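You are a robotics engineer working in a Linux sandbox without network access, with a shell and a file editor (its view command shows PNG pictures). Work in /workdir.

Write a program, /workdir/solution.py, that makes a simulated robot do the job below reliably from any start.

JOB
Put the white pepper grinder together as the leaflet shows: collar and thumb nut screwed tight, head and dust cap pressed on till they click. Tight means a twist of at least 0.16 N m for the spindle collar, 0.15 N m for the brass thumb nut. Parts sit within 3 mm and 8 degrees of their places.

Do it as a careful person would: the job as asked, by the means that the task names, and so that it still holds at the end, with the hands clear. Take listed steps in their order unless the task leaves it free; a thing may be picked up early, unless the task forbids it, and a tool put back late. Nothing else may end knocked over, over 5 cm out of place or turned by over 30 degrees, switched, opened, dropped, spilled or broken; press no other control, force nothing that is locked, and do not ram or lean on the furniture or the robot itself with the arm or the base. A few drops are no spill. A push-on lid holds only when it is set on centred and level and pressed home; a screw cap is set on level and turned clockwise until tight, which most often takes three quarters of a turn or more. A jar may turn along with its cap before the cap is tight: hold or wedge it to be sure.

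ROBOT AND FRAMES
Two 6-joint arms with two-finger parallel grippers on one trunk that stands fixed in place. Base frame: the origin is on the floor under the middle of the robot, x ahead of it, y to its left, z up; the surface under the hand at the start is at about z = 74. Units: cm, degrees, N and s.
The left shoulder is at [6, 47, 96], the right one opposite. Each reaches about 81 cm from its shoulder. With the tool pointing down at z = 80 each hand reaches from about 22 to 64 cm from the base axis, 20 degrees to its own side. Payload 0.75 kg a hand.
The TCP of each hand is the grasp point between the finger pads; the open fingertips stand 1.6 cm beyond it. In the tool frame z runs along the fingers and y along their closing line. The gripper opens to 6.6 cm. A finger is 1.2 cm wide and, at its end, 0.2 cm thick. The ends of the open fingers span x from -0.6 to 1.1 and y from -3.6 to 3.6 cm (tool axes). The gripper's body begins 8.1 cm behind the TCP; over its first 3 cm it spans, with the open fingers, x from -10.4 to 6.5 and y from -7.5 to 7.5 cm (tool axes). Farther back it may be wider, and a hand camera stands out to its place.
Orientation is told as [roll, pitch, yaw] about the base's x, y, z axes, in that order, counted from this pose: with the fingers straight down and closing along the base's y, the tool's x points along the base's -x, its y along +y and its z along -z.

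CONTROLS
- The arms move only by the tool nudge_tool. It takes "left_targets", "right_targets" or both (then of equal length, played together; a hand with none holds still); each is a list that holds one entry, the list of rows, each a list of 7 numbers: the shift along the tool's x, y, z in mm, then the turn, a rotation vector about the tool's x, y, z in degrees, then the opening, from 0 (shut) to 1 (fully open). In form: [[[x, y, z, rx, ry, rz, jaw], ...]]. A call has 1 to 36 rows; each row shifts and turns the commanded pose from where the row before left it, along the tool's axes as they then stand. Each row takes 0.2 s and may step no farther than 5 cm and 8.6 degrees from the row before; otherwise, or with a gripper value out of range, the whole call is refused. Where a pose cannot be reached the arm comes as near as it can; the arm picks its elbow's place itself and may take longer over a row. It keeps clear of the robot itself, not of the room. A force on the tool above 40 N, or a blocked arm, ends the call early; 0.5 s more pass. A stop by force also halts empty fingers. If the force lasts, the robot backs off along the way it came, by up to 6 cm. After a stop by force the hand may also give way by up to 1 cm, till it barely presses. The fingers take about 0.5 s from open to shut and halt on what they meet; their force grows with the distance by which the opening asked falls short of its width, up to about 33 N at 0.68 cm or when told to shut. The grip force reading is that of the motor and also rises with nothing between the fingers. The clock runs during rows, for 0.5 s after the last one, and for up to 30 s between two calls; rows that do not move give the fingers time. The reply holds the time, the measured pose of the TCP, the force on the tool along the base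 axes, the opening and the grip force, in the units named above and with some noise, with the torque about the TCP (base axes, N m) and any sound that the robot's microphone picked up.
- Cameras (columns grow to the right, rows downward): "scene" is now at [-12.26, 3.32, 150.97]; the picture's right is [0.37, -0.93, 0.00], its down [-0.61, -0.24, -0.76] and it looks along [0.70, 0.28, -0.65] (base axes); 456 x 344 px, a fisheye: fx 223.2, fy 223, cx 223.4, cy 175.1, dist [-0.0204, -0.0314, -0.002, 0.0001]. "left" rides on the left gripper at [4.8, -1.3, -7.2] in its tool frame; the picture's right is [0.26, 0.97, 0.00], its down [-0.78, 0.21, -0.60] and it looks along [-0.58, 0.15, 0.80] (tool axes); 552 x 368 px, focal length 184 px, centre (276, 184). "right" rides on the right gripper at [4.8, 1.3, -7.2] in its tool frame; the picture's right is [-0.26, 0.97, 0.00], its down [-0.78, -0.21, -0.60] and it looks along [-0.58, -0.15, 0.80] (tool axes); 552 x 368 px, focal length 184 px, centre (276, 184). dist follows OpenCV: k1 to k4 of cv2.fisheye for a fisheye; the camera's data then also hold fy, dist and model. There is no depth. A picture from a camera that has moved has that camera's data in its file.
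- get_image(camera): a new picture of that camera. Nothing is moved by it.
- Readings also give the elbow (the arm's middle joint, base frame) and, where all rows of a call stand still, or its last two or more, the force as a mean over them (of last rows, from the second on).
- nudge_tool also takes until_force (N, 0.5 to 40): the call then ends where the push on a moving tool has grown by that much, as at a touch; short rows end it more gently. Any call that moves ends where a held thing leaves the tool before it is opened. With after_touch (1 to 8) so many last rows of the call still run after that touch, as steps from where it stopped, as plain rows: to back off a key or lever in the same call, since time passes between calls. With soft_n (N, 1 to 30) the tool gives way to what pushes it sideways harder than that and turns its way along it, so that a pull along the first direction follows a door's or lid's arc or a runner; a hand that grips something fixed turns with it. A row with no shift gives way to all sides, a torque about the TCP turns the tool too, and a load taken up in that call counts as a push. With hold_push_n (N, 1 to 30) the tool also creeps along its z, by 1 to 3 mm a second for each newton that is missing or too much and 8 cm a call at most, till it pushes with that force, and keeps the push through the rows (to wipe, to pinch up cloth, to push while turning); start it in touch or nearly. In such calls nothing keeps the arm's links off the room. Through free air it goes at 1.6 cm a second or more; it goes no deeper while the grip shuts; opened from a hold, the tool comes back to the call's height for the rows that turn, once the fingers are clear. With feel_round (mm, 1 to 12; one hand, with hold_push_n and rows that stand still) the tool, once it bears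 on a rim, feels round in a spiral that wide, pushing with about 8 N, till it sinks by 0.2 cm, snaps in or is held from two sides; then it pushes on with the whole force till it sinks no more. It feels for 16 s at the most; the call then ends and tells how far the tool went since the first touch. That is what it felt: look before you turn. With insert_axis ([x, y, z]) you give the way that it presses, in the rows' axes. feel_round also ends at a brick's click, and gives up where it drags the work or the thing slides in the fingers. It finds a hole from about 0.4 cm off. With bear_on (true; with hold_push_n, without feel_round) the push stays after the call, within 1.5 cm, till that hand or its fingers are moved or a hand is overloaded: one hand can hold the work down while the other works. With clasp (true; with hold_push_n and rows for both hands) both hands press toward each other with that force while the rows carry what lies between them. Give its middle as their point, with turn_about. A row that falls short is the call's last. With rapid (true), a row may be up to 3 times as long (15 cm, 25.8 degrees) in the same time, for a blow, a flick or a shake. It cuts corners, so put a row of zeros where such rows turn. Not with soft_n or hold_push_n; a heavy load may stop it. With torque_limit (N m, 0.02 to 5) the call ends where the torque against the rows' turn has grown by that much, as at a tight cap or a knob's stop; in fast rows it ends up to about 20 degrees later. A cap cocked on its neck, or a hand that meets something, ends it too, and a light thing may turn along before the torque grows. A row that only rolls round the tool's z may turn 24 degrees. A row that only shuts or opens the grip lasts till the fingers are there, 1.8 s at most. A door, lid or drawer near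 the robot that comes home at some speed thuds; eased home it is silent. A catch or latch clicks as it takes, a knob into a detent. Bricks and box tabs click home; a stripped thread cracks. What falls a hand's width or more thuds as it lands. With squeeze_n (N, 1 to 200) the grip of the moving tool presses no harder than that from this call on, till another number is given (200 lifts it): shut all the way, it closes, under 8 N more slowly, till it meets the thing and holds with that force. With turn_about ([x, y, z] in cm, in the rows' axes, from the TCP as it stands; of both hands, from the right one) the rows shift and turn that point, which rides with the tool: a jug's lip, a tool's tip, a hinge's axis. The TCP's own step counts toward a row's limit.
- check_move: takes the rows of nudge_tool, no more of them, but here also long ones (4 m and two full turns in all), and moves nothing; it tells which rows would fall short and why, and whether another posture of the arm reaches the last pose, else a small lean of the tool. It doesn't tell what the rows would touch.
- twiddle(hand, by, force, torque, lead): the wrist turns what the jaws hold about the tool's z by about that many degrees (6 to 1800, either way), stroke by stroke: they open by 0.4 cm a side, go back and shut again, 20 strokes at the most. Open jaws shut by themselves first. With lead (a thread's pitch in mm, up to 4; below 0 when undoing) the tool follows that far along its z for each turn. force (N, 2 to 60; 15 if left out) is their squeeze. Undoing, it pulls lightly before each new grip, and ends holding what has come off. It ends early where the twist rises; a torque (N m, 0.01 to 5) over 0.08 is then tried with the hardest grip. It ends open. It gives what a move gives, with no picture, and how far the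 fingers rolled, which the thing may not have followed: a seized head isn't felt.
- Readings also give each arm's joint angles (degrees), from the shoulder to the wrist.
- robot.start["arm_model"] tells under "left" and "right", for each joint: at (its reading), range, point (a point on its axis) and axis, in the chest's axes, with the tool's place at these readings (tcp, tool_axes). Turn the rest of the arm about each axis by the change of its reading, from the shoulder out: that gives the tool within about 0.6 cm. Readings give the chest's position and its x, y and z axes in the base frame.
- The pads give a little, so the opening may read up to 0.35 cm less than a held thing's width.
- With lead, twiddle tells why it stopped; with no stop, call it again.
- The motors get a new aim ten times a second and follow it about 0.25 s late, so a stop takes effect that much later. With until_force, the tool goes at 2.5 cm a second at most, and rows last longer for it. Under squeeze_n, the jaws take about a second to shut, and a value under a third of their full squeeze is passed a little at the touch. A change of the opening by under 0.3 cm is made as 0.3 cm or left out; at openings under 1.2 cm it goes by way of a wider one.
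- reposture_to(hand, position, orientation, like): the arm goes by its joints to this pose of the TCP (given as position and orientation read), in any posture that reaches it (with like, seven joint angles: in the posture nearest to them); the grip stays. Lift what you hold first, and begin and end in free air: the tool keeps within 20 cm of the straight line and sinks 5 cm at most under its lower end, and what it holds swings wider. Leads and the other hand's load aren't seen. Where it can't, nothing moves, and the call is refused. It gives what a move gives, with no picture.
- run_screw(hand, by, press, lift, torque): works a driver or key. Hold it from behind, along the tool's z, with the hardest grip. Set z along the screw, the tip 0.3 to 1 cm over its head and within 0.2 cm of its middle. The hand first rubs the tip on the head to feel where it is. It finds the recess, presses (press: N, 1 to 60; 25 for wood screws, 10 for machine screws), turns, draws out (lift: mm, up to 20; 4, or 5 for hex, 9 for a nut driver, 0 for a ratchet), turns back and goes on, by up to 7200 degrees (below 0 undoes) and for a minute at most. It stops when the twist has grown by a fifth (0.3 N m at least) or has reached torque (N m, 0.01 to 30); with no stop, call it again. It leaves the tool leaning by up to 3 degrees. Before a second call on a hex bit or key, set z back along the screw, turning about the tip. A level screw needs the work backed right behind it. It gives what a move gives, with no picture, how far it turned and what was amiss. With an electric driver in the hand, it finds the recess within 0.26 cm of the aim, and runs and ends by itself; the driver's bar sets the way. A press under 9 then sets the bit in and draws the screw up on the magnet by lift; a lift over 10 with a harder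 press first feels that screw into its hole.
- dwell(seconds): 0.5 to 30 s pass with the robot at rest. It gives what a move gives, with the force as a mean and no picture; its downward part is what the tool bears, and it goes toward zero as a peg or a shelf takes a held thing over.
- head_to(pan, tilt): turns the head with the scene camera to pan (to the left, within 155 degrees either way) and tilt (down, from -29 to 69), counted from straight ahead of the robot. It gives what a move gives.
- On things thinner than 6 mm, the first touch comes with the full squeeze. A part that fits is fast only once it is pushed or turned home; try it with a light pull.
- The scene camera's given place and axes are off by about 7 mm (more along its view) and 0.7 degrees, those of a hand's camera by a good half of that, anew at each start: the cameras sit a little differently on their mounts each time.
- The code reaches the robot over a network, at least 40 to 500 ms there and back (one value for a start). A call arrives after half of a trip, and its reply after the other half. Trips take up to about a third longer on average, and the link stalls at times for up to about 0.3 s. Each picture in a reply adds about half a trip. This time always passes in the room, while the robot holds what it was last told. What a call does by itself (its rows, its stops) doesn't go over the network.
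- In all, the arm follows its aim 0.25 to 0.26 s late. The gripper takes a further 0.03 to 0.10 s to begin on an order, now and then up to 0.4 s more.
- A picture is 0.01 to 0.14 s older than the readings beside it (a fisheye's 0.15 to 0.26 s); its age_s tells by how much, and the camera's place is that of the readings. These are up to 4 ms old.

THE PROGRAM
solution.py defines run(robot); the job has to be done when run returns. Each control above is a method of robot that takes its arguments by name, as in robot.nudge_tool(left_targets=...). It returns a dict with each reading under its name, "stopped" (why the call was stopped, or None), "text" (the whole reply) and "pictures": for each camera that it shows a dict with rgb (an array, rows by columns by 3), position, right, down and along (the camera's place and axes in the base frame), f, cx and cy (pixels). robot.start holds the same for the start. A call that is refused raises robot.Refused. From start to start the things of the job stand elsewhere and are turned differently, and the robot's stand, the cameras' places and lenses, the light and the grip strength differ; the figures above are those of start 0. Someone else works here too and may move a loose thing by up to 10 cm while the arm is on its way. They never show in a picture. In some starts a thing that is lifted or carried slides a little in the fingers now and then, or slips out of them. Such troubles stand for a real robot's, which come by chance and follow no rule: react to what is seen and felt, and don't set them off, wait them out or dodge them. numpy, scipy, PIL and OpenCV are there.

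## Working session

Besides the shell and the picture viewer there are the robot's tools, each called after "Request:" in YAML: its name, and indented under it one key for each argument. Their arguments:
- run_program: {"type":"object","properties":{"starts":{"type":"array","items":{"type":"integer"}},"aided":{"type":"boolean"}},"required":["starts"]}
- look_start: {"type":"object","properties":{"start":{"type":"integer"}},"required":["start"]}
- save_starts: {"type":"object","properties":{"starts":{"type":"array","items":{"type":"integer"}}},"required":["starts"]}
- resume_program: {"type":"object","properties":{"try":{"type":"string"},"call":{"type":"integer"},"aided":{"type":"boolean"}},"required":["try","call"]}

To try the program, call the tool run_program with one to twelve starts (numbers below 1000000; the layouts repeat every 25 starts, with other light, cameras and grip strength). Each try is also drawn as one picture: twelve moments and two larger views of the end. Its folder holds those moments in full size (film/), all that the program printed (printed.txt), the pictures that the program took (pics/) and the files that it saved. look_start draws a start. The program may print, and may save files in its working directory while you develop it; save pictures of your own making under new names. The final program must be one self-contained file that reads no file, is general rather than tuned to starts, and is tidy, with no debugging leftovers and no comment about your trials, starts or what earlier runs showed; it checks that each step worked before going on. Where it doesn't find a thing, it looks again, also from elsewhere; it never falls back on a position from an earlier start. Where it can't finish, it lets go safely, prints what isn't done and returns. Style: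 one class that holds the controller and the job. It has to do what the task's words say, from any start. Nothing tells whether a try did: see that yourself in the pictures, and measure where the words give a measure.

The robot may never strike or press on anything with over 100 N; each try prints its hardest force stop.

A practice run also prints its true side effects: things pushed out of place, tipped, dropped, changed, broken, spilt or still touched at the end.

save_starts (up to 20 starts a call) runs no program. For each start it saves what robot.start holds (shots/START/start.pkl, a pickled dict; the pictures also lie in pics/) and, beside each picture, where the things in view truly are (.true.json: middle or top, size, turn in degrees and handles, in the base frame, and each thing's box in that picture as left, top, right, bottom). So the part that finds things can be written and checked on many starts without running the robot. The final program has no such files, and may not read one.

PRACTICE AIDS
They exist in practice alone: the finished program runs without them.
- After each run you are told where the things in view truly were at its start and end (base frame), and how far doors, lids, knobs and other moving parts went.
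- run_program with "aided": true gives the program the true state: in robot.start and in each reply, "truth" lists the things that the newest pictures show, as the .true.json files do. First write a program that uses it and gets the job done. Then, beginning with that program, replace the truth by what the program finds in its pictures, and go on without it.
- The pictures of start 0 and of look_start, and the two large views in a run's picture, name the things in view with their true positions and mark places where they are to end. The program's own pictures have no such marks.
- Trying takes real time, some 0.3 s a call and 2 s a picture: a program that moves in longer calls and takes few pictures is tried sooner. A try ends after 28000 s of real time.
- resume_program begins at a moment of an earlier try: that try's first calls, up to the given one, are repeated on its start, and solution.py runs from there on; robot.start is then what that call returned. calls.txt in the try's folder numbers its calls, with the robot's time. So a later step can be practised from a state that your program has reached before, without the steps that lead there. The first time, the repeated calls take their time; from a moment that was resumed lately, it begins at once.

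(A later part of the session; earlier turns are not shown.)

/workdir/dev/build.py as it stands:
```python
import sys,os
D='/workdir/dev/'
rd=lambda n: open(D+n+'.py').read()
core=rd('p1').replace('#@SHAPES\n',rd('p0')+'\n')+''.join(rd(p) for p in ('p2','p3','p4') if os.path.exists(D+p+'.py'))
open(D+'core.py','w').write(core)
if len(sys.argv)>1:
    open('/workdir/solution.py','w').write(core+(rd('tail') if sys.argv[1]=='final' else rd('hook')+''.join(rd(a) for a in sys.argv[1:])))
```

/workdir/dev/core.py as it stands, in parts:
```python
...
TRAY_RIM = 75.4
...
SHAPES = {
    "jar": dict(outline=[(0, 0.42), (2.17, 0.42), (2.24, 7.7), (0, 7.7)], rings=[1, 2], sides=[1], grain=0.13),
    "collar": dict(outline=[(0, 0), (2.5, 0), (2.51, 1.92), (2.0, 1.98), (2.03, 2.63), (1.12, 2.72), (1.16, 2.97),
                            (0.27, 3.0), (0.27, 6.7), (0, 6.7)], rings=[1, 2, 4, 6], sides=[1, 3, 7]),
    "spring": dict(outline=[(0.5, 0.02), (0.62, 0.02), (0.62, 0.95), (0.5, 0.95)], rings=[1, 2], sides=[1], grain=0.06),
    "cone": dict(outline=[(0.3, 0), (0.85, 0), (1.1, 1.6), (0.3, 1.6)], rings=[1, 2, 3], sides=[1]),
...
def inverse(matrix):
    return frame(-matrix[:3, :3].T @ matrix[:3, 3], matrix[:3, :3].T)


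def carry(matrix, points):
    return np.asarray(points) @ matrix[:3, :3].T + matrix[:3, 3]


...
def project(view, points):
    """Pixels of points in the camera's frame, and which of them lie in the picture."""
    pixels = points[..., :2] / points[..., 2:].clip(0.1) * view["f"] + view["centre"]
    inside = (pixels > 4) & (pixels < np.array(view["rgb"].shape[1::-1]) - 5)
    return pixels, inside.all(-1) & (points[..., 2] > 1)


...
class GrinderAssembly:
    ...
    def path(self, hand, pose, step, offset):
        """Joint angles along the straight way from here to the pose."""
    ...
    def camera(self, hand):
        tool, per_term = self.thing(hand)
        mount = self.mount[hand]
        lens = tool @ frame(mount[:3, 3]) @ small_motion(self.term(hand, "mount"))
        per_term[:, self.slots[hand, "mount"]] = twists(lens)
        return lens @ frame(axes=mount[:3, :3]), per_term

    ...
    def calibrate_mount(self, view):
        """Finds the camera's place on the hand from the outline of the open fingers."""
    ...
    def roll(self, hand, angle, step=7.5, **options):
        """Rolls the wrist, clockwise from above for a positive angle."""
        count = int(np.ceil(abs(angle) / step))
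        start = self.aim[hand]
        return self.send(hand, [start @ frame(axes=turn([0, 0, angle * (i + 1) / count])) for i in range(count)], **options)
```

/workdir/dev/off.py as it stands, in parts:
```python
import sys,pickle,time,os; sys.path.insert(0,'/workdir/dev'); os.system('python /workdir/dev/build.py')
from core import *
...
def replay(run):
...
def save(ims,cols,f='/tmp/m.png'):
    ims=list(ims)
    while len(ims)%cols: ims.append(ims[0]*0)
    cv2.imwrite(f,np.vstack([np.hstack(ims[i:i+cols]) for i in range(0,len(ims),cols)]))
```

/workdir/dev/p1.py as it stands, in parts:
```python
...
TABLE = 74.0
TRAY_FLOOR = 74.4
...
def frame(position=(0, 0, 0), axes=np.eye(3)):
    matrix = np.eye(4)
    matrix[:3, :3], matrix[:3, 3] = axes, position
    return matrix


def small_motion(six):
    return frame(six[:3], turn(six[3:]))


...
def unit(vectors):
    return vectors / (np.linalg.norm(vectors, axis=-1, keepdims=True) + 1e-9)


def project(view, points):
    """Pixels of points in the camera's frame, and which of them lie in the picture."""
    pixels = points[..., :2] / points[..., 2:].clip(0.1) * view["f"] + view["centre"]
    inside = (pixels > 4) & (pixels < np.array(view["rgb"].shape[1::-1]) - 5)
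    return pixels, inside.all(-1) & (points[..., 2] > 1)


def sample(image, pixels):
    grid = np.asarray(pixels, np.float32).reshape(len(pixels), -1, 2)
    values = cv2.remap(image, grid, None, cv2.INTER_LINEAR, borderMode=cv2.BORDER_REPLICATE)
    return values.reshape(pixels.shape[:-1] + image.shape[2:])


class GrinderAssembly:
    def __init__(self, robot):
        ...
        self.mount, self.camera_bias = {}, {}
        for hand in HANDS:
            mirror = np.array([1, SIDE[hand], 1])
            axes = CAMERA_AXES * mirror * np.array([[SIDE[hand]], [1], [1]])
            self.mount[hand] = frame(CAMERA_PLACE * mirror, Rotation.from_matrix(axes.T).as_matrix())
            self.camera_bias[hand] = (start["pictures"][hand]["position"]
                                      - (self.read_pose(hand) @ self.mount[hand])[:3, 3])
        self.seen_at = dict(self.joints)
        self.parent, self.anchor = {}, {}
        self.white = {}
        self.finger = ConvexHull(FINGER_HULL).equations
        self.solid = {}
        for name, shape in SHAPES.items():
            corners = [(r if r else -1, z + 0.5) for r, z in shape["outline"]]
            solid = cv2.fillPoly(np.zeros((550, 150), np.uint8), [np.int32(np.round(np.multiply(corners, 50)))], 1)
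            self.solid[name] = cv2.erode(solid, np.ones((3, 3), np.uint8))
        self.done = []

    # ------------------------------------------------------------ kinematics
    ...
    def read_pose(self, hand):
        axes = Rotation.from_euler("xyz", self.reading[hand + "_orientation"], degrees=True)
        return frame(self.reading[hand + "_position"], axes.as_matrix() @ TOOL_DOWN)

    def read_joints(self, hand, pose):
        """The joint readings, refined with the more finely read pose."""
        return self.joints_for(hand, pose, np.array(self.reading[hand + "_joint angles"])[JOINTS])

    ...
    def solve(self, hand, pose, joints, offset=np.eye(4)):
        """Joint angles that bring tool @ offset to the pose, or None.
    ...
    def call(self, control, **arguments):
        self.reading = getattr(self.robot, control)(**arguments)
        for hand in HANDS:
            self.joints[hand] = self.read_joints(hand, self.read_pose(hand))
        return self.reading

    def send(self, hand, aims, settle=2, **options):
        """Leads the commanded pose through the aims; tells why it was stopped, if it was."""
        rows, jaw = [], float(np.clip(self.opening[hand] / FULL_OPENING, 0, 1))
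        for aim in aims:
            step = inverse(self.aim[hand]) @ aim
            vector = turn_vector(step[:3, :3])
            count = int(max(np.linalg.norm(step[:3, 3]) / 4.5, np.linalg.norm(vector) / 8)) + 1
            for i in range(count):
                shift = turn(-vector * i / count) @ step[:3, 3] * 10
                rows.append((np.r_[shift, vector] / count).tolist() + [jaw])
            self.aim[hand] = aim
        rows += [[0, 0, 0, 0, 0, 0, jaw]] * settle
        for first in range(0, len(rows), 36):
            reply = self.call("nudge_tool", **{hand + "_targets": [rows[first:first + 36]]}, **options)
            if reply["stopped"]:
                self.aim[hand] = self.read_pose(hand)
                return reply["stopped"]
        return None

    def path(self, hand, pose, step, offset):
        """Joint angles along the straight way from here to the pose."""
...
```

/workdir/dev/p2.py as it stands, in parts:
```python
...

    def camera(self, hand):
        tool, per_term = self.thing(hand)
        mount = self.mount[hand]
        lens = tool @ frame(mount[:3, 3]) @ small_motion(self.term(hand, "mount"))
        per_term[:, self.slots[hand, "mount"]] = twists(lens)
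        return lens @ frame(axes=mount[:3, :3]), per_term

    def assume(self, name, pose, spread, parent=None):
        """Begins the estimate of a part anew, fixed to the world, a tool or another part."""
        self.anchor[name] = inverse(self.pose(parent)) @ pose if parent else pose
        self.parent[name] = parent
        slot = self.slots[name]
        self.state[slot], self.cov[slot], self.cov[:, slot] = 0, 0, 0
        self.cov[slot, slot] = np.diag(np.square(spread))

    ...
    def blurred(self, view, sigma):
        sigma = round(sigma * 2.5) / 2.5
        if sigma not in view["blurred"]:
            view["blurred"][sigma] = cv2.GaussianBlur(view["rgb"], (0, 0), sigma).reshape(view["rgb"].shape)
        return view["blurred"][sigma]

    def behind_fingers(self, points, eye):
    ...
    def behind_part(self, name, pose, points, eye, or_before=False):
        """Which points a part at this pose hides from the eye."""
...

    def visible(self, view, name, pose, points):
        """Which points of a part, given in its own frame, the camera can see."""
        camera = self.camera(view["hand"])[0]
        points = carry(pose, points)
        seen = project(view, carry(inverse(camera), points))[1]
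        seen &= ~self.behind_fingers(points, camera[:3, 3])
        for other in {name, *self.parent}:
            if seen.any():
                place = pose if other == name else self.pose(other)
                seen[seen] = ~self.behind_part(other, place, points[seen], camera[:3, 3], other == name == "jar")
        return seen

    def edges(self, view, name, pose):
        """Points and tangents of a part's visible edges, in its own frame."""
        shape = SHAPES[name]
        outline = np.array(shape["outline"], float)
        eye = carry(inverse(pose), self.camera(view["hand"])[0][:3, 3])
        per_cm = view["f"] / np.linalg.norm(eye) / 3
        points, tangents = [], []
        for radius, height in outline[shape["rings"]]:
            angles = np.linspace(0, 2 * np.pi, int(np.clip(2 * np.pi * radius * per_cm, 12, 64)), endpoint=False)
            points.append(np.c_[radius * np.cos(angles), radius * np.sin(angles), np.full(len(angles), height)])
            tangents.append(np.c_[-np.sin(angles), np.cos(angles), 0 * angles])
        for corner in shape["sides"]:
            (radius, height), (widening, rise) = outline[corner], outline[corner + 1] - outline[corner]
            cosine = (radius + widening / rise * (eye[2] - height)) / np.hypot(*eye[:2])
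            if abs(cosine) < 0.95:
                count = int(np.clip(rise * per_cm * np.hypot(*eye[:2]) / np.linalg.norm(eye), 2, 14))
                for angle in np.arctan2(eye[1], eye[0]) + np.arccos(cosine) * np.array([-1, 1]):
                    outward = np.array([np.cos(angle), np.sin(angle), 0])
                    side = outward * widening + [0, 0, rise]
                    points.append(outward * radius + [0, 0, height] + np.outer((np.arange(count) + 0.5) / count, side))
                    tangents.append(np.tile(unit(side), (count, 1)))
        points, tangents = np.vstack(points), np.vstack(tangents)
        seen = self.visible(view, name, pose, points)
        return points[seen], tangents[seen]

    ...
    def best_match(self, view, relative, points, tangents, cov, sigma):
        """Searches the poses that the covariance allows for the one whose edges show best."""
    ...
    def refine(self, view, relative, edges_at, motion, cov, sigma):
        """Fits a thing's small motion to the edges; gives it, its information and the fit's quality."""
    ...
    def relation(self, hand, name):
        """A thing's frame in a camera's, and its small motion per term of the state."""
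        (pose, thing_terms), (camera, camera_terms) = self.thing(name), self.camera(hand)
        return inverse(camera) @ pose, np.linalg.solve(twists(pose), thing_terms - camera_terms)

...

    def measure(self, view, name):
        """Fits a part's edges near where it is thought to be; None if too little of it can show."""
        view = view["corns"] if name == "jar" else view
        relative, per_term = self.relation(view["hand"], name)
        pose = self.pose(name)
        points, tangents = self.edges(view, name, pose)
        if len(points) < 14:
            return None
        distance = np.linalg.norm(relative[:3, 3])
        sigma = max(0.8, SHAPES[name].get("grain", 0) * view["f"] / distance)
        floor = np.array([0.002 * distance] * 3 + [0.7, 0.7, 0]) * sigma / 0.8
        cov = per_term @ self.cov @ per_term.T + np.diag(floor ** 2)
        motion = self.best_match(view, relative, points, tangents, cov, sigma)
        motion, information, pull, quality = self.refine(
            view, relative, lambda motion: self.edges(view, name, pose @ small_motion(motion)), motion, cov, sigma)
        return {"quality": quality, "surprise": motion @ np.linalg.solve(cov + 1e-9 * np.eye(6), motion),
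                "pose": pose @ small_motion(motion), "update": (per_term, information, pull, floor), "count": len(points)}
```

Request:
run_program:
  starts: [50,53,55,56,57,58,59,61]
  aided: true

```text
start 50: the program ran to its end; ended at 54 s after 26 calls; force stops 0; side effects: none; picture: runs/025_start50/film.png
truly, at the start (base frame, cm): white pepper jar middle [47.6, -5.7, 78.8], turned 24.0 degrees; ring burr middle [59.4, 16.5, 75.5], turned 74.0 degrees; spindle collar middle [51.7, 18.7, 77.7], turned 74.0 degrees; grinder head middle [54.3, -23.6, 76.2], turned 105.0 degrees; dust cap middle [62.5, -21.4, 75.9], turned 105.0 degrees
truly, at the end (base frame, cm): white pepper jar middle [47.6, -5.7, 78.8], turned 24.0 degrees; cone burr middle [61.8, 24.7, 75.2], turned 74.0 degrees; ring burr middle [59.4, 16.5, 75.5], turned 74.0 degrees; spindle collar middle [51.7, 18.7, 77.7], turned 74.0 degrees; grinder head middle [54.3, -23.6, 76.2], turned 105.0 degrees; brass thumb nut middle [60.3, -30.8, 75.1], turned 105.0 degrees; dust cap middle [62.5, -21.4, 75.9], turned 105.0 degrees; teal tray middle [56.7, 21.5, 74.7], turned -106.0 degrees; purple tray middle [59.2, -26.4, 74.7], turned -75.0 degrees
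25.8

start 53: the program ran to its end; ended at 45 s after 26 calls; force stops 0; side effects: none; picture: runs/025_start53/film.png
truly, at the start (base frame, cm): white pepper jar middle [50.1, 9.2, 78.8], turned 85.0 degrees; cone burr middle [61.9, 36.1, 75.2], turned 72.0 degrees; ring burr middle [59.3, 28.0, 75.5], turned 72.0 degrees; spindle collar middle [51.7, 30.4, 77.7], turned 72.0 degrees; grinder head middle [50.5, -12.4, 76.2], turned 88.0 degrees; brass thumb nut middle [54.1, -21.0, 75.1], turned 88.0 degrees; dust cap middle [58.9, -12.7, 75.9], turned 88.0 degrees; purple tray middle [54.3, -16.5, 74.7], turned -92.0 degrees; teal tray middle [56.7, 33.0, 74.7], turned -108.0 degrees
truly, at the end (base frame, cm): white pepper jar middle [50.1, 9.2, 78.8], turned 85.0 degrees; coil spring middle [54.3, 38.5, 74.9], turned 72.0 degrees; ring burr middle [59.3, 28.0, 75.5], turned 72.0 degrees; spindle collar middle [51.7, 30.4, 77.7], turned 72.0 degrees; grinder head middle [50.5, -12.4, 76.2], turned 88.0 degrees; brass thumb nut middle [54.1, -21.0, 75.1], turned 88.0 degrees; dust cap middle [58.9, -12.7, 75.9], turned 88.0 degrees; purple tray middle [54.3, -16.5, 74.7], turned -92.0 degrees; teal tray middle [56.7, 33.0, 74.7], turned -108.0 degrees; leaflet middle [81.1, 8.7, 87.3], turned -90.0 degrees
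19.6

start 55: the program ran to its end; ended at 42 s after 26 calls; force stops 0; side effects: none; picture: runs/025_start55/film.png
truly, at the start (base frame, cm): white pepper jar middle [48.8, 2.8, 78.8], turned 168.0 degrees; cone burr middle [60.1, 28.9, 75.2], turned 89.0 degrees; ring burr middle [60.1, 20.4, 75.5], turned 89.0 degrees; spindle collar middle [52.1, 20.5, 77.7], turned 89.0 degrees; grinder head middle [52.2, -22.9, 76.2], turned 103.0 degrees; brass thumb nut middle [57.9, -30.3, 75.1], turned 103.0 degrees; dust cap middle [60.5, -21.1, 75.9], turned 103.0 degrees; purple tray middle [57.0, -26.0, 74.7], turned -77.0 degrees; teal tray middle [56.1, 24.4, 74.7], turned -91.0 degrees
truly, at the end (base frame, cm): white pepper jar middle [48.8, 2.8, 78.8], turned 168.0 degrees; coil spring middle [52.1, 29.0, 74.9], turned 89.0 degrees; ring burr middle [60.1, 20.4, 75.5], turned 89.0 degrees; spindle collar middle [52.1, 20.5, 77.7], turned 89.0 degrees; grinder head middle [52.2, -22.9, 76.2], turned 103.0 degrees; brass thumb nut middle [57.9, -30.3, 75.1], turned 103.0 degrees; dust cap middle [60.5, -21.1, 75.9], turned 103.0 degrees; teal tray middle [56.1, 24.4, 74.7], turned -91.0 degrees; purple tray middle [57.0, -26.0, 74.7], turned -77.0 degrees; leaflet middle [80.2, -2.4, 87.3], turned -90.0 degrees
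26.0

start 56: the program ran to its end; ended at 55 s after 26 calls; force stops 0; side effects: none; picture: runs/025_start56/film.png
truly, at the start (base frame, cm): white pepper jar middle [49.6, 8.9, 78.8], turned -19.0 degrees; coil spring middle [52.2, 36.1, 74.9], turned 85.0 degrees; cone burr middle [60.2, 35.4, 75.2], turned 85.0 degrees; ring burr middle [59.4, 27.0, 75.5], turned 85.0 degrees; spindle collar middle [51.5, 27.6, 77.7], turned 85.0 degrees; grinder head middle [51.8, -13.6, 76.2], turned 95.0 degrees; brass thumb nut middle [56.5, -21.7, 75.1], turned 95.0 degrees; dust cap middle [60.2, -12.8, 75.9], turned 95.0 degrees; teal tray middle [55.8, 31.3, 74.7], turned -95.0 degrees; purple tray middle [56.1, -17.2, 74.7], turned -85.0 degrees
truly, at the end (base frame, cm): white pepper jar middle [49.6, 8.9, 78.8], turned -19.0 degrees; coil spring middle [52.2, 36.1, 74.9], turned 85.0 degrees; ring burr middle [59.4, 27.0, 75.5], turned 85.0 degrees; spindle collar middle [51.5, 27.6, 77.7], turned 85.0 degrees; grinder head middle [51.8, -13.6, 76.2], turned 95.0 degrees; brass thumb nut middle [56.5, -21.7, 75.1], turned 95.0 degrees; dust cap middle [60.2, -12.8, 75.9], turned 95.0 degrees; purple tray middle [56.1, -17.2, 74.7], turned -85.0 degrees; teal tray middle [55.8, 31.3, 74.7], turned -95.0 degrees; leaflet middle [80.8, -1.5, 87.3], turned -93.0 degrees
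22.3

start 57: the program ran to its end; ended at 53 s after 26 calls; force stops 0; side effects: none; picture: runs/025_start57/film.png
truly, at the start (base frame, cm): white pepper jar middle [55.7, 3.5, 78.8], turned 169.0 degrees; cone burr middle [61.4, 27.6, 75.2], turned 76.0 degrees; ring burr middle [59.3, 19.3, 75.5], turned 76.0 degrees; spindle collar middle [51.5, 21.3, 77.7], turned 76.0 degrees; grinder head middle [50.3, -22.7, 76.2], turned 91.0 degrees; brass thumb nut middle [54.4, -31.2, 75.1], turned 91.0 degrees; dust cap middle [58.8, -22.6, 75.9], turned 91.0 degrees; purple tray middle [54.3, -26.7, 74.7], turned -89.0 degrees; teal tray middle [56.4, 24.2, 74.7], turned -104.0 degrees
truly, at the end (base frame, cm): white pepper jar middle [55.7, 3.5, 78.8], turned 169.0 degrees; ring burr middle [59.3, 19.3, 75.5], turned 76.0 degrees; spindle collar middle [51.5, 21.3, 77.7], turned 76.0 degrees; grinder head middle [50.3, -22.7, 76.2], turned 91.0 degrees; brass thumb nut middle [54.4, -31.2, 75.1], turned 91.0 degrees; dust cap middle [58.8, -22.6, 75.9], turned 91.0 degrees; purple tray middle [54.3, -26.7, 74.7], turned -89.0 degrees; teal tray middle [56.4, 24.2, 74.7], turned -104.0 degrees; leaflet middle [81.3, -6.0, 87.3], turned -88.0 degrees
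23.7

start 58: the program ran to its end; ended at 41 s after 26 calls; force stops 0; side effects: none; picture: runs/025_start58/film.png
truly, at the start (base frame, cm): white pepper jar middle [57.3, -2.9, 78.8], turned -79.0 degrees; coil spring middle [52.8, 35.3, 74.9], turned 76.0 degrees; cone burr middle [60.5, 33.4, 75.2], turned 76.0 degrees; ring burr middle [58.5, 25.1, 75.5], turned 76.0 degrees; spindle collar middle [50.7, 27.0, 77.7], turned 76.0 degrees; grinder head middle [50.6, -17.0, 76.2], turned 93.0 degrees; brass thumb nut middle [55.0, -25.3, 75.1], turned 93.0 degrees; dust cap middle [59.1, -16.5, 75.9], turned 93.0 degrees; teal tray middle [55.6, 30.0, 74.7], turned -104.0 degrees; purple tray middle [54.8, -20.8, 74.7], turned -87.0 degrees
truly, at the end (base frame, cm): white pepper jar middle [57.3, -2.9, 78.8], turned -79.0 degrees; coil spring middle [52.8, 35.3, 74.9], turned 76.0 degrees; ring burr middle [58.5, 25.1, 75.5], turned 76.0 degrees; spindle collar middle [50.7, 27.0, 77.7], turned 76.0 degrees; grinder head middle [50.6, -17.0, 76.2], turned 93.0 degrees; brass thumb nut middle [55.0, -25.3, 75.1], turned 93.0 degrees; dust cap middle [59.1, -16.5, 75.9], turned 93.0 degrees; purple tray middle [54.8, -20.8, 74.7], turned -87.0 degrees; teal tray middle [55.6, 30.0, 74.7], turned -104.0 degrees; leaflet middle [81.7, 4.5, 87.3], turned -93.0 degrees
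23.3

start 59: the program ran to its end; ended at 42 s after 26 calls; force stops 0; side effects: none; picture: runs/025_start59/film.png
truly, at the start (base frame, cm): white pepper jar middle [57.1, -0.7, 78.8], turned -96.0 degrees; cone burr middle [62.0, 36.8, 75.2], turned 65.0 degrees; ring burr middle [58.3, 29.1, 75.5], turned 65.0 degrees; spindle collar middle [51.1, 32.6, 77.7], turned 65.0 degrees; grinder head middle [52.0, -12.9, 76.2], turned 92.0 degrees; brass thumb nut middle [56.4, -21.2, 75.1], turned 92.0 degrees; dust cap middle [60.5, -12.5, 75.9], turned 92.0 degrees; teal tray middle [56.4, 34.5, 74.7], turned -115.0 degrees; purple tray middle [56.2, -16.7, 74.7], turned -88.0 degrees
truly, at the end (base frame, cm): white pepper jar middle [57.1, -0.7, 78.8], turned -96.0 degrees; coil spring middle [54.8, 40.3, 74.9], turned 65.0 degrees; cone burr middle [62.0, 36.8, 75.2], turned 65.0 degrees; spindle collar middle [51.1, 32.6, 77.7], turned 65.0 degrees; grinder head middle [52.0, -12.9, 76.2], turned 92.0 degrees; brass thumb nut middle [56.4, -21.2, 75.1], turned 92.0 degrees; dust cap middle [60.5, -12.5, 75.9], turned 92.0 degrees; purple tray middle [56.2, -16.7, 74.7], turned -88.0 degrees; teal tray middle [56.4, 34.5, 74.7], turned -115.0 degrees; leaflet middle [81.9, 6.2, 87.3], turned -88.0 degrees
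22.3

start 61: the program ran to its end; ended at 47 s after 26 calls; force stops 0; side effects: none; picture: runs/025_start61/film.png
truly, at the start (base frame, cm): white pepper jar middle [58.5, 12.7, 78.8], turned 124.0 degrees; cone burr middle [62.4, 35.8, 75.2], turned 68.0 degrees; ring burr middle [59.3, 27.9, 75.5], turned 68.0 degrees; spindle collar middle [51.8, 30.9, 77.7], turned 68.0 degrees; grinder head middle [52.0, -13.4, 76.2], turned 96.0 degrees; brass thumb nut middle [56.9, -21.5, 75.1], turned 96.0 degrees; dust cap middle [60.5, -12.6, 75.9], turned 96.0 degrees; purple tray middle [56.4, -17.0, 74.7], turned -84.0 degrees; teal tray middle [57.0, 33.1, 74.7], turned -112.0 degrees
truly, at the end (base frame, cm): white pepper jar middle [58.5, 12.7, 78.8], turned 124.0 degrees; coil spring middle [55.0, 38.8, 74.9], turned 68.0 degrees; ring burr middle [59.3, 27.9, 75.5], turned 68.0 degrees; spindle collar middle [51.8, 30.9, 77.7], turned 68.0 degrees; grinder head middle [52.0, -13.4, 76.2], turned 96.0 degrees; brass thumb nut middle [56.9, -21.5, 75.1], turned 96.0 degrees; dust cap middle [60.5, -12.6, 75.9], turned 96.0 degrees; purple tray middle [56.4, -17.0, 74.7], turned -84.0 degrees; teal tray middle [57.0, 33.1, 74.7], turned -112.0 degrees; leaflet middle [82.3, 9.7, 87.3], turned -90.0 degrees
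26.2
```

```bash
cd /workdir && cat > /tmp/a.py <<'E'
import sys; sys.path.insert(0,'/workdir/dev')
from off import *
crops={n:[] for n in SHAPES}; full=[]
for s in (50,53,55,56,57,58,59,61):
    g,T,views=replay('runs/025_start%d'%s)
    for i,v in enumerate(views):
        if i in (0,5): g.calibrate_mount(v)
        if s==53 and i<5 and i>0: full.append(np.clip(v['rgb'],0,255).astype('u1')[::-1,::-1,::-1])
        for n in T:
            if (i==1 and n in('collar','spring','cone','ring')) or (i==6 and n in('head','nut','cap')) or (i==2 and n=='jar'):
                r,h=np.max(SHAPES[n]['outline'],axis=0)
                X=carry(inverse(g.camera(v['hand'])[0]),T[n]+[0,0,h/2]); u=project(v,X)[0]; R=int(184/X[2]*(max(r,h/2)+1.5))
                c=cv2.getRectSubPix(np.clip(v['rgb'],0,255).astype('u1'),(2*R,2*R),tuple(map(float,u)))
                crops[n].append(cv2.resize(c,(120,120),interpolation=cv2.INTER_CUBIC)[::-1,::-1,::-1])
ims=[]
for n in crops: ims+=crops[n]+[np.zeros((120,120,3),'u1')]*(8-len(crops[n]))
save(ims,8); save(full,2,'/tmp/m1.png')
E
python /tmp/a.py
```

```text
(no output)
```

View /tmp/m.png

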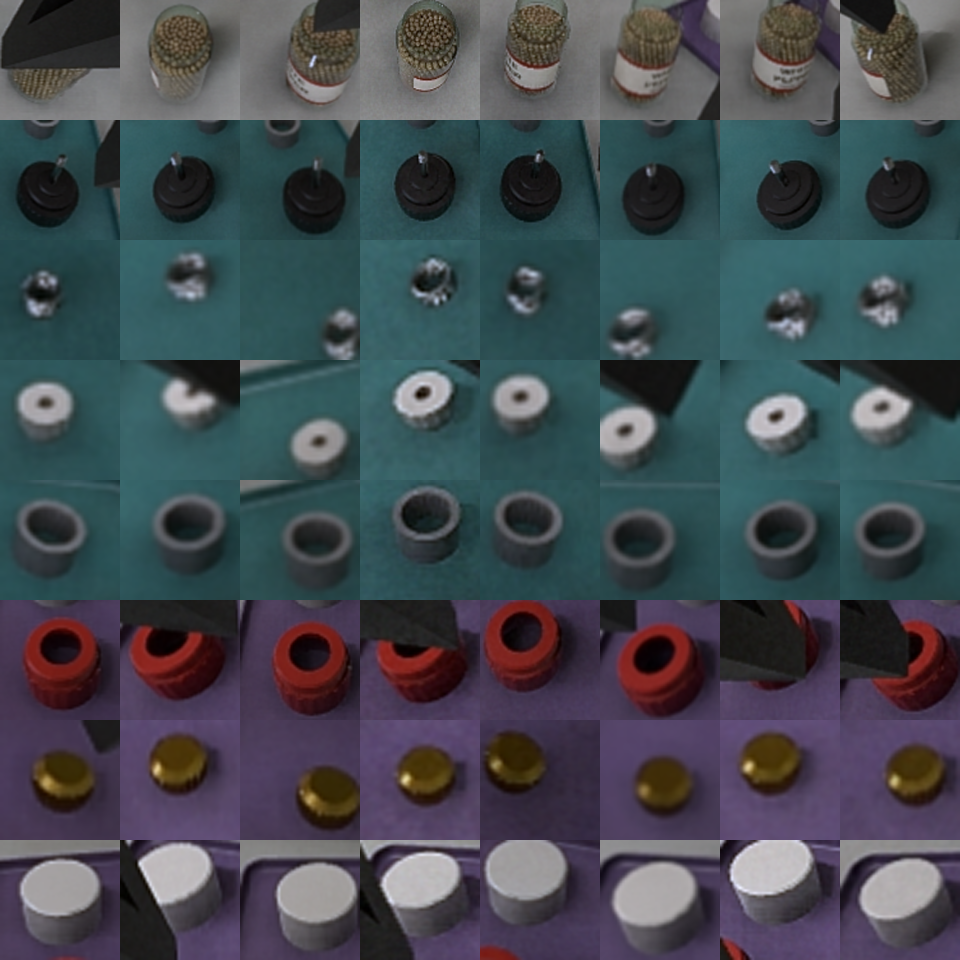

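View /tmp/m1.png

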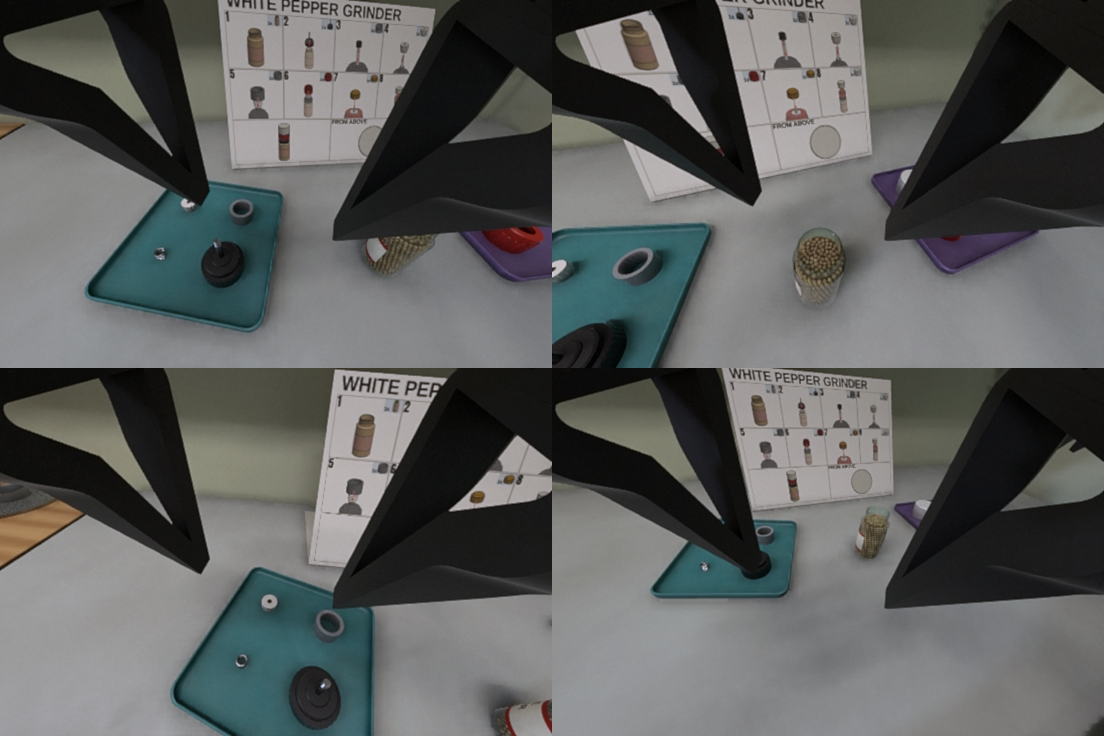

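```bash
cd /workdir && python - <<'E'
p='dev/p1.py'; s=open(p).read()
s=s.replace('''def project(view''','''def ramp(values, low, high):
    return np.clip((values - low) / (high - low), 0, 1)


def circle(radius, height, count):
    angles = np.linspace(0, 2 * np.pi, count, endpoint=False)
    return np.c_[radius * np.cos(angles), radius * np.sin(angles), np.full(count, height)]


def project(view''')
s=s.replace('''        self.parent, self.anchor = {}, {}
''','''        self.parent, self.anchor, self.lost = {}, {}, set()
''')
s=s.replace('''        self.done = []
''','''        self.sounds, self.done = [], []
''')
s=s.replace('''            self.joints[hand] = self.read_joints(hand, self.read_pose(hand))
        return self.reading
''','''            self.joints[hand] = self.read_joints(hand, self.read_pose(hand))
        self.sounds += [line for line in self.reading["text"].splitlines() if line.startswith("heard")]
        return self.reading
''')
s=s.replace('''            if reply["stopped"]:
                self.aim[hand] = self.read_pose(hand)
                return reply["stopped"]
        return None
''','''            if reply["stopped"]:
                self.aim[hand] = self.read_pose(hand)
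                break
        self.check_grip(hand)
        return reply["stopped"]
''')
open(p,'w').write(s)
p='dev/p2.py'; s=open(p).read()
s=s.replace('''    def camera(self, hand):''','''    def root(self, name):
        """The part that a part is mounted on, or that part itself."""
        return self.root(self.parent[name]) if self.parent[name] in SHAPES else name

    def known(self):
        return [name for name in self.parent if self.root(name) not in self.lost]

    def held(self, hand):
        return next((name for name in self.parent if self.parent[name] == hand), None)

    def camera(self, hand):''')
s=s.replace('''        self.parent[name] = parent
''','''        self.parent[name] = parent
        self.lost.discard(name)
''')
s=s.replace("for other in {name, *self.parent}:","for other in {name, *self.known()}:")
s=s.replace('''            angles = np.linspace(0, 2 * np.pi, int(np.clip(2 * np.pi * radius * per_cm, 12, 64)), endpoint=False)
            points.append(np.c_[radius * np.cos(angles), radius * np.sin(angles), np.full(len(angles), height)])
            tangents.append(np.c_[-np.sin(angles), np.cos(angles), 0 * angles])
''','''            points.append(circle(radius, height, int(np.clip(2 * np.pi * radius * per_cm, 12, 64))))
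            tangents.append(unit(np.cross([0, 0, 1], points[-1])))
''')
s+='''
    # -------------------------------------------------------------- searching

    def likeness(self, view, name):
        """How much each pixel has the colour of a part."""
        soft = self.blurred(view, 0.8)
        bright = soft.max(2) + 15
        if name == "head":
            return ramp((soft[..., 0] - soft[..., 1:].max(2)) / bright, 0.15, 0.35)
        if name in ("nut", "jar"):
            yellow = (soft[..., :2].min(2) - soft[..., 2]) / bright
            return ramp(yellow, 0.15, 0.35) if name == "nut" else ramp(yellow, 0.06, 0.15)
        grey = 1 - ramp(np.ptp(soft, axis=2) / bright, 0.15, 0.3)
        if name == "collar":
            return grey * (1 - ramp(bright, 60, 85))
        ground = cv2.medianBlur(soft.clip(0, 255).astype(np.uint8), 71).astype(np.float32) + 1
        return grey * ramp(np.linalg.norm(soft - ground, axis=2) / np.linalg.norm(ground, axis=2), 0.07, 0.18)

    def blobs(self, view, name, likeness):
        """Places on the table where the picture has a patch of a part's colour and size."""
        radius, middle = SHAPES[name]["patch"]
        camera = self.camera(view["hand"])[0]
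        grid = np.moveaxis(np.mgrid[19:76:0.3, -60:60:0.3, TRAY_FLOOR + middle:TRAY_FLOOR + middle + 1], 0, -1)[:, :, 0]
        pixels, seen = project(view, carry(inverse(camera), grid))
        seen &= np.linalg.norm(grid - camera[:3, 3], axis=2) < 42
        seen[seen] = ~self.behind_fingers(grid[seen], camera[:3, 3])
        plan = sample(likeness, pixels) * seen
        plan = cv2.GaussianBlur(plan, (0, 0), radius / 0.45) - cv2.GaussianBlur(plan, (0, 0), radius / 0.2)
        peaks = (plan == cv2.dilate(plan, np.ones((7, 7)))) & (plan > 0.1) & seen
        places = grid[peaks][np.argsort(-plan[peaks])]
        for other in self.known():
            if other != name and len(places):
                pose = self.pose(other)
                apart = np.linalg.norm(places[:, :2] - pose[:2, 3], axis=1) > SHAPES[other]["patch"][0] + radius / 2
                places = places[(apart | (pose[2, 3] > 79)) & ~self.behind_part(other, pose, places, camera[:3, 3])]
        return places[:5]

    def colour_match(self, view, name, pose, likeness):
        """By how much a part's surface has more of its colour than the ground around it."""
        outline = np.array(SHAPES[name]["outline"], float)
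        shares = np.array([[0.25], [0.75]])
        faces = np.vstack([a + shares * (b - a) for a, b in zip(outline, np.roll(outline, -1, 0)) if a[0] + b[0] > 0.6])
        inside = np.vstack([circle(radius, height, int(6 + 6 * radius)) for radius, height in faces])
        radius, height = outline.max(0)
        around = carry(pose, [0, 0, height / 2]) * [1, 1, 0] + circle(SHAPES[name]["patch"][0] + 1.0, TRAY_FLOOR, 24)
        means = []
        for points in (inside, carry(inverse(pose), around)):
            points = carry(pose, points[self.visible(view, name, pose, points)])
            if len(points) < 6:
                return 0
            means.append(sample(likeness, project(view, carry(inverse(self.camera(view["hand"])[0]), points))[0]).mean())
        return means[0] - means[1]

    def support(self, view, place, radius):
        """Height of the ground at a place: a tray's floor is coloured, the table is grey."""
        pixels = project(view, carry(inverse(self.camera(view["hand"])[0]), place * [1, 1, 0] + circle(radius + 0.6, TABLE, 24)))[0]
        red, green, blue = sample(self.blurred(view, 0.8), pixels).T
        return TRAY_FLOOR if np.mean(blue > 1.3 * np.minimum(red, green) + 3) > 0.4 else TABLE

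    def spot(self, view, name):
        """The best pose for a part anywhere in a picture, and its score."""
        likeness = self.likeness(view, name)
        best = 0, None
        for place in self.blobs(view, name, likeness):
            ground = TABLE if name == "jar" else self.support(view, place, SHAPES[name]["patch"][0])
            slack = 0.2 + 0.2 * SHAPES[name]["patch"][0]
            fit = self.measure(view, name, frame([*place[:2], ground]), [slack, slack, 0.05, 0.5, 0.5, 0])
            if fit:
                score = fit["quality"] * self.colour_match(view, name, fit["pose"], likeness)
                if score > best[0]:
                    best = score, frame([*fit["pose"][:2, 3], ground])
        return best
'''
old=s[s.index('    def measure('):s.index('    # -------------------------------------------------------------- searching')]
new='''    def measure(self, view, name, pose=None, spread=None):
        """Fits a part's edges near its estimate, or near a given pose; None if too little of it can show."""
        view = view["corns"] if name == "jar" else view
        if pose is None:
            pose, (relative, per_term) = self.pose(name), self.relation(view["hand"], name)
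            cov = per_term @ self.cov @ per_term.T
        else:
            relative, per_term = inverse(self.camera(view["hand"])[0]) @ pose, None
            cov = np.diag(np.square(spread))
        points, tangents = self.edges(view, name, pose)
        if len(points) < 14:
            return None
        distance = np.linalg.norm(relative[:3, 3])
        sigma = max(0.8, SHAPES[name].get("grain", 0) * view["f"] / distance)
        floor = np.array([0.002 * distance] * 3 + [0.7, 0.7, 0]) * sigma / 0.8
        cov = cov + np.diag(floor ** 2)
        motion = self.best_match(view, relative, points, tangents, cov, sigma)
        motion, information, pull, quality = self.refine(
            view, relative, lambda motion: self.edges(view, name, pose @ small_motion(motion)), motion, cov, sigma)
        return {"quality": quality, "surprise": motion @ np.linalg.solve(cov + 1e-9 * np.eye(6), motion),
                "pose": pose @ small_motion(motion), "update": (per_term, information, pull, floor)}

'''
s=s.replace(old,new)
open(p,'w').write(s)
p='dev/p0.py'; s=open(p).read()
for n,pt in dict(jar=(2.5,5.5),collar=(2.5,1.5),spring=(0.65,0.5),cone=(1.1,1.0),ring=(1.75,1.1),head=(2.5,1.9),nut=(1.2,0.8),cap=(2.6,1.8)).items():
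    s=s.replace('"%s": dict(outline'%n,'"%s": dict(patch=%s, outline'%(n,pt))
open(p,'w').write(s)
E
cat > dev/t5.py <<'E'
import sys; sys.path.insert(0,'/workdir/dev')
from off import *
res={n:([],[]) for n in SHAPES}; t0=time.time(); nv=0
for s in sys.argv[1:]:
    g,T,views=replay('runs/'+s)
    for i,v in enumerate(views):
        if i in (0,5): g.calibrate_mount(v)
        g.parent={}; nv+=1
        for n in ('jar','collar','cap','head','ring','nut','cone','spring'):
            sc,P=g.spot(v,n)
            if P is None: continue
            e=np.linalg.norm(P[:2,3]-T[n][:2]); ok=e<3.2
            res[n][0 if ok else 1].append(sc)
            if ok and abs(P[2,3]-T[n][2])>.1: print('z wrong',s,i,n,sc)
            if not ok and sc>.15: print('false',s,i,n,round(sc,2),P[:3,3],T[n])
            if ok and sc>.2: g.assume(n,P,[.3,.3,.02,.1,.1,0])
for n,(a,b) in res.items(): print(n,len(a),'true',np.percentile(a,[0,10,25,50,90]),len(b),'false',np.sort(b)[-4:])
print((time.time()-t0)/nv)
E
python dev/t5.py 025_start5{0,3,5,6,7,8,9} 025_start61
```

```text
false 025_start50 2 spring 0.39 [46.88 -3.47 74.  ] [54.1 26.9 74.4]
false 025_start50 3 cone 0.19 [74.78 18.85 74.  ] [61.8 24.7 74.4]
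false 025_start50 5 spring 0.21 [51.13 -3.64 74.  ] [54.1 26.9 74.4]
false 025_start50 7 cone 0.2 [56.61  8.72 74.  ] [61.8 24.7 74.4]
false 025_start50 7 spring 0.19 [57.49  9.24 74.  ] [54.1 26.9 74.4]
false 025_start50 8 spring 0.16 [ 68.33 -34.73  74.  ] [54.1 26.9 74.4]
z wrong 025_start50 9 cap 0.49871805217141457
false 025_start50 9 cone 0.29 [49.78 -5.63 74.  ] [61.8 24.7 74.4]
false 025_start53 1 cap 0.24 [49.5   9.36 74.  ] [ 58.9 -12.7  74.4]
false 025_start53 1 cone 0.15 [48.75 11.1  74.  ] [61.9 36.1 74.4]
false 025_start53 2 cap 0.16 [72.72 10.31 74.  ] [ 58.9 -12.7  74.4]
false 025_start53 2 spring 0.27 [44.45 -6.26 74.  ] [54.3 38.5 74.4]
false 025_start53 4 cap 0.33 [60.42 27.42 74.4 ] [ 58.9 -12.7  74.4]
false 025_start53 4 spring 0.21 [53.07  7.75 74.  ] [54.3 38.5 74.4]
false 025_start53 5 spring 0.24 [ 55.99 -26.55  74.  ] [54.3 38.5 74.4]
false 025_start53 6 cone 0.19 [ 46.32 -26.24  74.  ] [61.9 36.1 74.4]
false 025_start53 6 spring 0.28 [ 47.27 -26.45  74.  ] [54.3 38.5 74.4]
false 025_start53 8 spring 0.34 [ 63.72 -26.75  74.  ] [54.3 38.5 74.4]
false 025_start53 9 spring 0.27 [ 47.68 -26.11  74.  ] [54.3 38.5 74.4]
false 025_start55 2 cone 0.32 [56.74 26.81 74.4 ] [60.1 28.9 74.4]
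false 025_start55 2 spring 0.34 [57.54 27.14 74.4 ] [52.1 29.  74.4]
false 025_start55 3 cap 0.18 [52.46 18.1  74.4 ] [ 60.5 -21.1  74.4]
false 025_start55 4 cap 0.17 [48.72  2.5  74.  ] [ 60.5 -21.1  74.4]
false 025_start55 7 spring 0.19 [64.86 11.48 74.  ] [52.1 29.  74.4]
false 025_start55 8 spring 0.18 [ 50.42 -37.78  74.  ] [52.1 29.  74.4]
z wrong 025_start55 9 cap 0.48105829224153923
false 025_start56 2 spring 0.19 [61.96 19.94 74.  ] [52.2 36.1 74.4]
false 025_start56 4 cap 0.16 [50.21  8.18 74.  ] [ 60.2 -12.8  74.4]
false 025_start56 4 spring 0.25 [48.54 20.45 74.  ] [52.2 36.1 74.4]
false 025_start56 5 ring 0.16 [ 69.16 -18.27  74.4 ] [59.4 27.  74.4]
false 025_start56 5 cone 0.17 [ 68.41 -17.31  74.4 ] [60.2 35.4 74.4]
false 025_start56 6 spring 0.22 [ 48.51 -28.41  74.  ] [52.2 36.1 74.4]
false 025_start56 7 ring 0.16 [ 68.98 -20.65  74.4 ] [59.4 27.  74.4]
false 025_start56 8 ring 0.16 [ 64.21 -26.65  74.  ] [59.4 27.  74.4]
false 025_start56 8 cone 0.17 [ 64.74 -26.52  74.  ] [60.2 35.4 74.4]
false 025_start56 8 spring 0.24 [ 60.81 -27.37  74.  ] [52.2 36.1 74.4]
false 025_start56 9 spring 0.16 [ 45.92 -12.91  74.  ] [52.2 36.1 74.4]
false 025_start57 0 cap 0.22 [56.6   3.78 74.  ] [ 58.8 -22.6  74.4]
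false 025_start57 4 cap 0.16 [56.48  4.76 74.  ] [ 58.8 -22.6  74.4]
false 025_start57 6 spring 0.17 [ 74.19 -20.8   74.  ] [53.7 29.6 74.4]
false 025_start57 7 spring 0.21 [ 62.41 -14.81  74.  ] [53.7 29.6 74.4]
z wrong 025_start57 8 head 0.43572415011693727
z wrong 025_start57 8 nut 0.3538351860630761
false 025_start57 8 spring 0.2 [ 61.53 -36.36  74.  ] [53.7 29.6 74.4]
z wrong 025_start57 9 cap 0.3787760462426617
false 025_start57 9 spring 0.17 [ 45.23 -19.04  74.  ] [53.7 29.6 74.4]
false 025_start58 2 cone 0.17 [ 64.79 -11.39  74.  ] [60.5 33.4 74.4]
false 025_start58 4 cap 0.29 [58.26 28.01 74.4 ] [ 59.1 -16.5  74.4]
false 025_start58 5 cone 0.19 [ 71.45 -15.89  74.  ] [60.5 33.4 74.4]
false 025_start58 7 spring 0.17 [72.33 -6.89 74.  ] [52.8 35.3 74.4]
false 025_start58 8 spring 0.2 [ 63.56 -30.49  74.  ] [52.8 35.3 74.4]
false 025_start59 0 cap 0.17 [72.39 24.37 74.  ] [ 60.5 -12.5  74.4]
z wrong 025_start59 2 cap 0.16278958045406525
false 025_start59 2 spring 0.19 [57.98 21.67 74.  ] [54.8 40.3 74.4]
false 025_start59 5 spring 0.23 [ 61.96 -25.87  74.  ] [54.8 40.3 74.4]
false 025_start59 6 spring 0.3 [ 53.51 -26.64  74.  ] [54.8 40.3 74.4]
false 025_start59 8 cap 0.18 [ 64.15 -24.97  74.  ] [ 60.5 -12.5  74.4]
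false 025_start59 8 spring 0.24 [ 59.22 -26.22  74.  ] [54.8 40.3 74.4]
false 025_start59 9 spring 0.2 [ 47.84 -26.49  74.  ] [54.8 40.3 74.4]
false 025_start61 1 cone 0.15 [59.17 12.79 74.  ] [62.4 35.8 74.4]
false 025_start61 1 spring 0.53 [62.59 36.84 74.4 ] [55.  38.8 74.4]
false 025_start61 4 cone 0.18 [50.69 32.59 74.4 ] [62.4 35.8 74.4]
false 025_start61 5 cone 0.18 [56.64  6.74 74.  ] [62.4 35.8 74.4]
false 025_start61 5 spring 0.18 [ 52.97 -28.58  74.4 ] [55.  38.8 74.4]
false 025_start61 6 cone 0.15 [ 72.8  -12.93  74.  ] [62.4 35.8 74.4]
false 025_start61 6 spring 0.23 [ 53.69 -28.6   74.4 ] [55.  38.8 74.4]
false 025_start61 7 spring 0.18 [57.91 17.43 74.  ] [55.  38.8 74.4]
false 025_start61 8 spring 0.28 [ 50.56 -29.17  74.  ] [55.  38.8 74.4]
false 025_start61 9 spring 0.15 [ 45.64 -11.4   74.  ] [55.  38.8 74.4]Traceback (most recent call last):
  File "/workdir/dev/t5.py", line 17, in <module>
    for n,(a,b) in res.items(): print(n,len(a),'true',np.percentile(a,[0,10,25,50,90]),len(b),'false',np.sort(b)[-4:])
                                                      ~~~~~~~~~~~~~^^^^^^^^^^^^^^^^^^^
    return _quantile_unchecked(
        a, q, axis, out, overwrite_input, method, keepdims, weights)
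    return _ureduce(a,
                    func=_quantile_ureduce_func,
    ...<5 lines>...
                    overwrite_input=overwrite_input,
                    method=method)
    r = func(a, **kwargs)
    result = _quantile(arr,
                       quantiles=q,
    ...<2 lines>...
                       out=out,
                       weights=wgt)
    slices_having_nans = np.isnan(arr[-1, ...])
                                  ~~~^^^^^^^^^
IndexError: index -1 is out of bounds for axis 0 with size 0
```

```bash
cd /workdir && python - <<'E'
p='dev/p2.py'; s=open(p).read()
old=s[s.index('    def likeness('):s.index('    def blobs(')]
new='''    def trays(self, view):
        """Mask of the teal and the purple tray, with all that stands on them."""
        if "trays" not in view:
            soft = self.blurred(view, 1.2)
            red, green, blue = np.moveaxis(soft / (soft.max(2, keepdims=True) + 25), 2, 0)
            view["trays"] = np.zeros(red.shape, np.uint8)
            for coloured in (np.minimum(green, blue) - red > 0.17, (blue - green > 0.15) & (red - green > 0.04)):
                coloured = cv2.morphologyEx(np.uint8(coloured), cv2.MORPH_OPEN, np.ones((3, 3)))
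                patches = cv2.findContours(coloured, cv2.RETR_EXTERNAL, cv2.CHAIN_APPROX_SIMPLE)[0]
                patches = [patch for patch in patches if cv2.contourArea(patch) > 250]
                if patches:
                    cv2.fillConvexPoly(view["trays"], cv2.convexHull(np.vstack(patches)), 1)
        return view["trays"]

    def likeness(self, view, name):
        """How much each pixel has the colour of a part."""
        soft = self.blurred(view, 0.8)
        bright = soft.max(2) + 15
        if name == "head":
            return ramp((soft[..., 0] - soft[..., 1:].max(2)) / bright, 0.15, 0.35)
        if name in ("nut", "jar"):
            yellow = (soft[..., :2].min(2) - soft[..., 2]) / bright
            return ramp(yellow, 0.15, 0.35) if name == "nut" else ramp(yellow, 0.06, 0.15)
        grey = 1 - ramp(np.ptp(soft, axis=2) / bright, 0.15, 0.3)
        if name == "collar":
            return grey * (1 - ramp(bright, 60, 85))
        trays = self.trays(view)
        table = grey * (1 - trays) * (abs(bright - 143) < 50)
        ground = (cv2.blur(bright * table, (61, 61)) + 1.43) / (cv2.blur(table, (61, 61)) + 0.01)
        unlike = ramp(abs(bright / ground - 1), 0.07, 0.18) * (1 - cv2.dilate(trays, np.ones((5, 5))) * (bright < ground) * 0.7)
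        return np.float32(grey * np.maximum(unlike, cv2.erode(trays, np.ones((5, 5)))))

'''
s=s.replace(old,new)
old=s[s.index('    def support('):s.index('    def spot(')]
new='''    def support(self, view, place):
        """Height of the ground under a place."""
        pixels = project(view, carry(inverse(self.camera(view["hand"])[0]), [[*place[:2], TRAY_RIM - 0.5]]))[0]
        return TRAY_FLOOR if sample(self.trays(view), pixels).all() else TABLE

'''
s=s.replace(old,new).replace('self.support(view, place, SHAPES[name]["patch"][0])','self.support(view, place)')
open(p,'w').write(s)
E
cat > /tmp/a.py <<'E'
import sys; sys.path.insert(0,'/workdir/dev')
from off import *
g,T,views=replay('runs/025_start53'); ims=[]
for i,v in enumerate(views):
    if i in (0,5): g.calibrate_mount(v)
    if i==2:
        L=g.likeness(v,'jar'); B=g.blobs(v,'jar',L); print(B,T['jar'])
        for p in B:
            f=g.measure(v,'jar',frame([*p[:2],74]),[.7,.7,.05,.5,.5,0]); print(f and (f['quality'],f['pose'][:3,3],g.colour_match(v,'jar',f['pose'],L)))
E
python /tmp/a.py
```

```text
[[50.8  9.  79.9]] [50.1  9.2 74. ]
(np.float64(0.28829437109375344), array([50.06,  9.09, 74.  ]), 0)
```

```bash
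cd /workdir && python - <<'E'
p='dev/p2.py'; s=open(p).read()
s=s.replace("def visible(self, view, name, pose, points):","def visible(self, view, name, pose, points, outline_only=False):")
s=s.replace('other == name == "jar")','outline_only and other == name)')
s=s.replace("        seen = self.visible(view, name, pose, points)\n        return points[seen]","        seen = self.visible(view, name, pose, points, outline_only=name == \"jar\")\n        return points[seen]")
open(p,'w').write(s)
p='dev/t5.py'; s=open(p).read()
s=s.replace("not ok and sc>.15","not ok and sc>.22").replace("ok and sc>.2:","ok and sc>.1:")
open(p,'w').write(s)
E
python dev/t5.py 025_start5{0,3,5,6,7,8,9} 025_start61
```

```text
false 025_start50 4 jar 0.33 [46.35 -2.71 74.  ] [47.6 -5.7 74. ]
false 025_start53 1 cap 0.24 [49.31  9.24 74.  ] [ 58.9 -12.7  74.4]
false 025_start53 2 spring 0.36 [ 61.22 -14.78  74.4 ] [54.3 38.5 74.4]
false 025_start53 4 cap 0.33 [60.42 27.42 74.4 ] [ 58.9 -12.7  74.4]
false 025_start53 8 spring 0.36 [ 63.72 -26.75  74.  ] [54.3 38.5 74.4]
false 025_start55 2 cone 0.33 [56.74 26.81 74.4 ] [60.1 28.9 74.4]
false 025_start55 2 spring 0.33 [57.54 27.14 74.4 ] [52.1 29.  74.4]
false 025_start55 5 ring 0.25 [53.21  6.44 74.  ] [60.1 20.4 74.4]
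false 025_start56 2 spring 0.25 [55.35  7.51 74.  ] [52.2 36.1 74.4]
false 025_start56 4 cone 0.38 [60.19 25.73 74.4 ] [60.2 35.4 74.4]
false 025_start57 7 jar 0.29 [57.48  6.71 74.  ] [55.7  3.5 74. ]
false 025_start58 4 cap 0.3 [58.26 28.01 74.4 ] [ 59.1 -16.5  74.4]
false 025_start61 1 spring 0.53 [62.59 36.84 74.4 ] [55.  38.8 74.4]
jar 28 true [0.07 0.14 0.21 0.28 0.49] 40 false [0.1  0.12 0.29 0.33]
collar 36 true [0.2  0.31 0.38 0.44 0.49] 30 false [0.06 0.07 0.07 0.13]
spring 29 true [0.23 0.29 0.31 0.34 0.4 ] 51 false [0.33 0.36 0.36 0.53]
cone 26 true [0.44 0.56 0.65 0.68 0.75] 54 false [0.19 0.19 0.33 0.38]
ring 34 true [0.28 0.51 0.58 0.62 0.71] 46 false [0.17 0.17 0.17 0.25]
head 38 true [0.35 0.44 0.52 0.59 0.68] 2 false [0.03 0.04]
nut 36 true [0.24 0.37 0.41 0.43 0.51] 0 false []
cap 40 true [0.15 0.36 0.45 0.56 0.67] 38 false [0.2  0.24 0.3  0.33]
2.270881623029709
```

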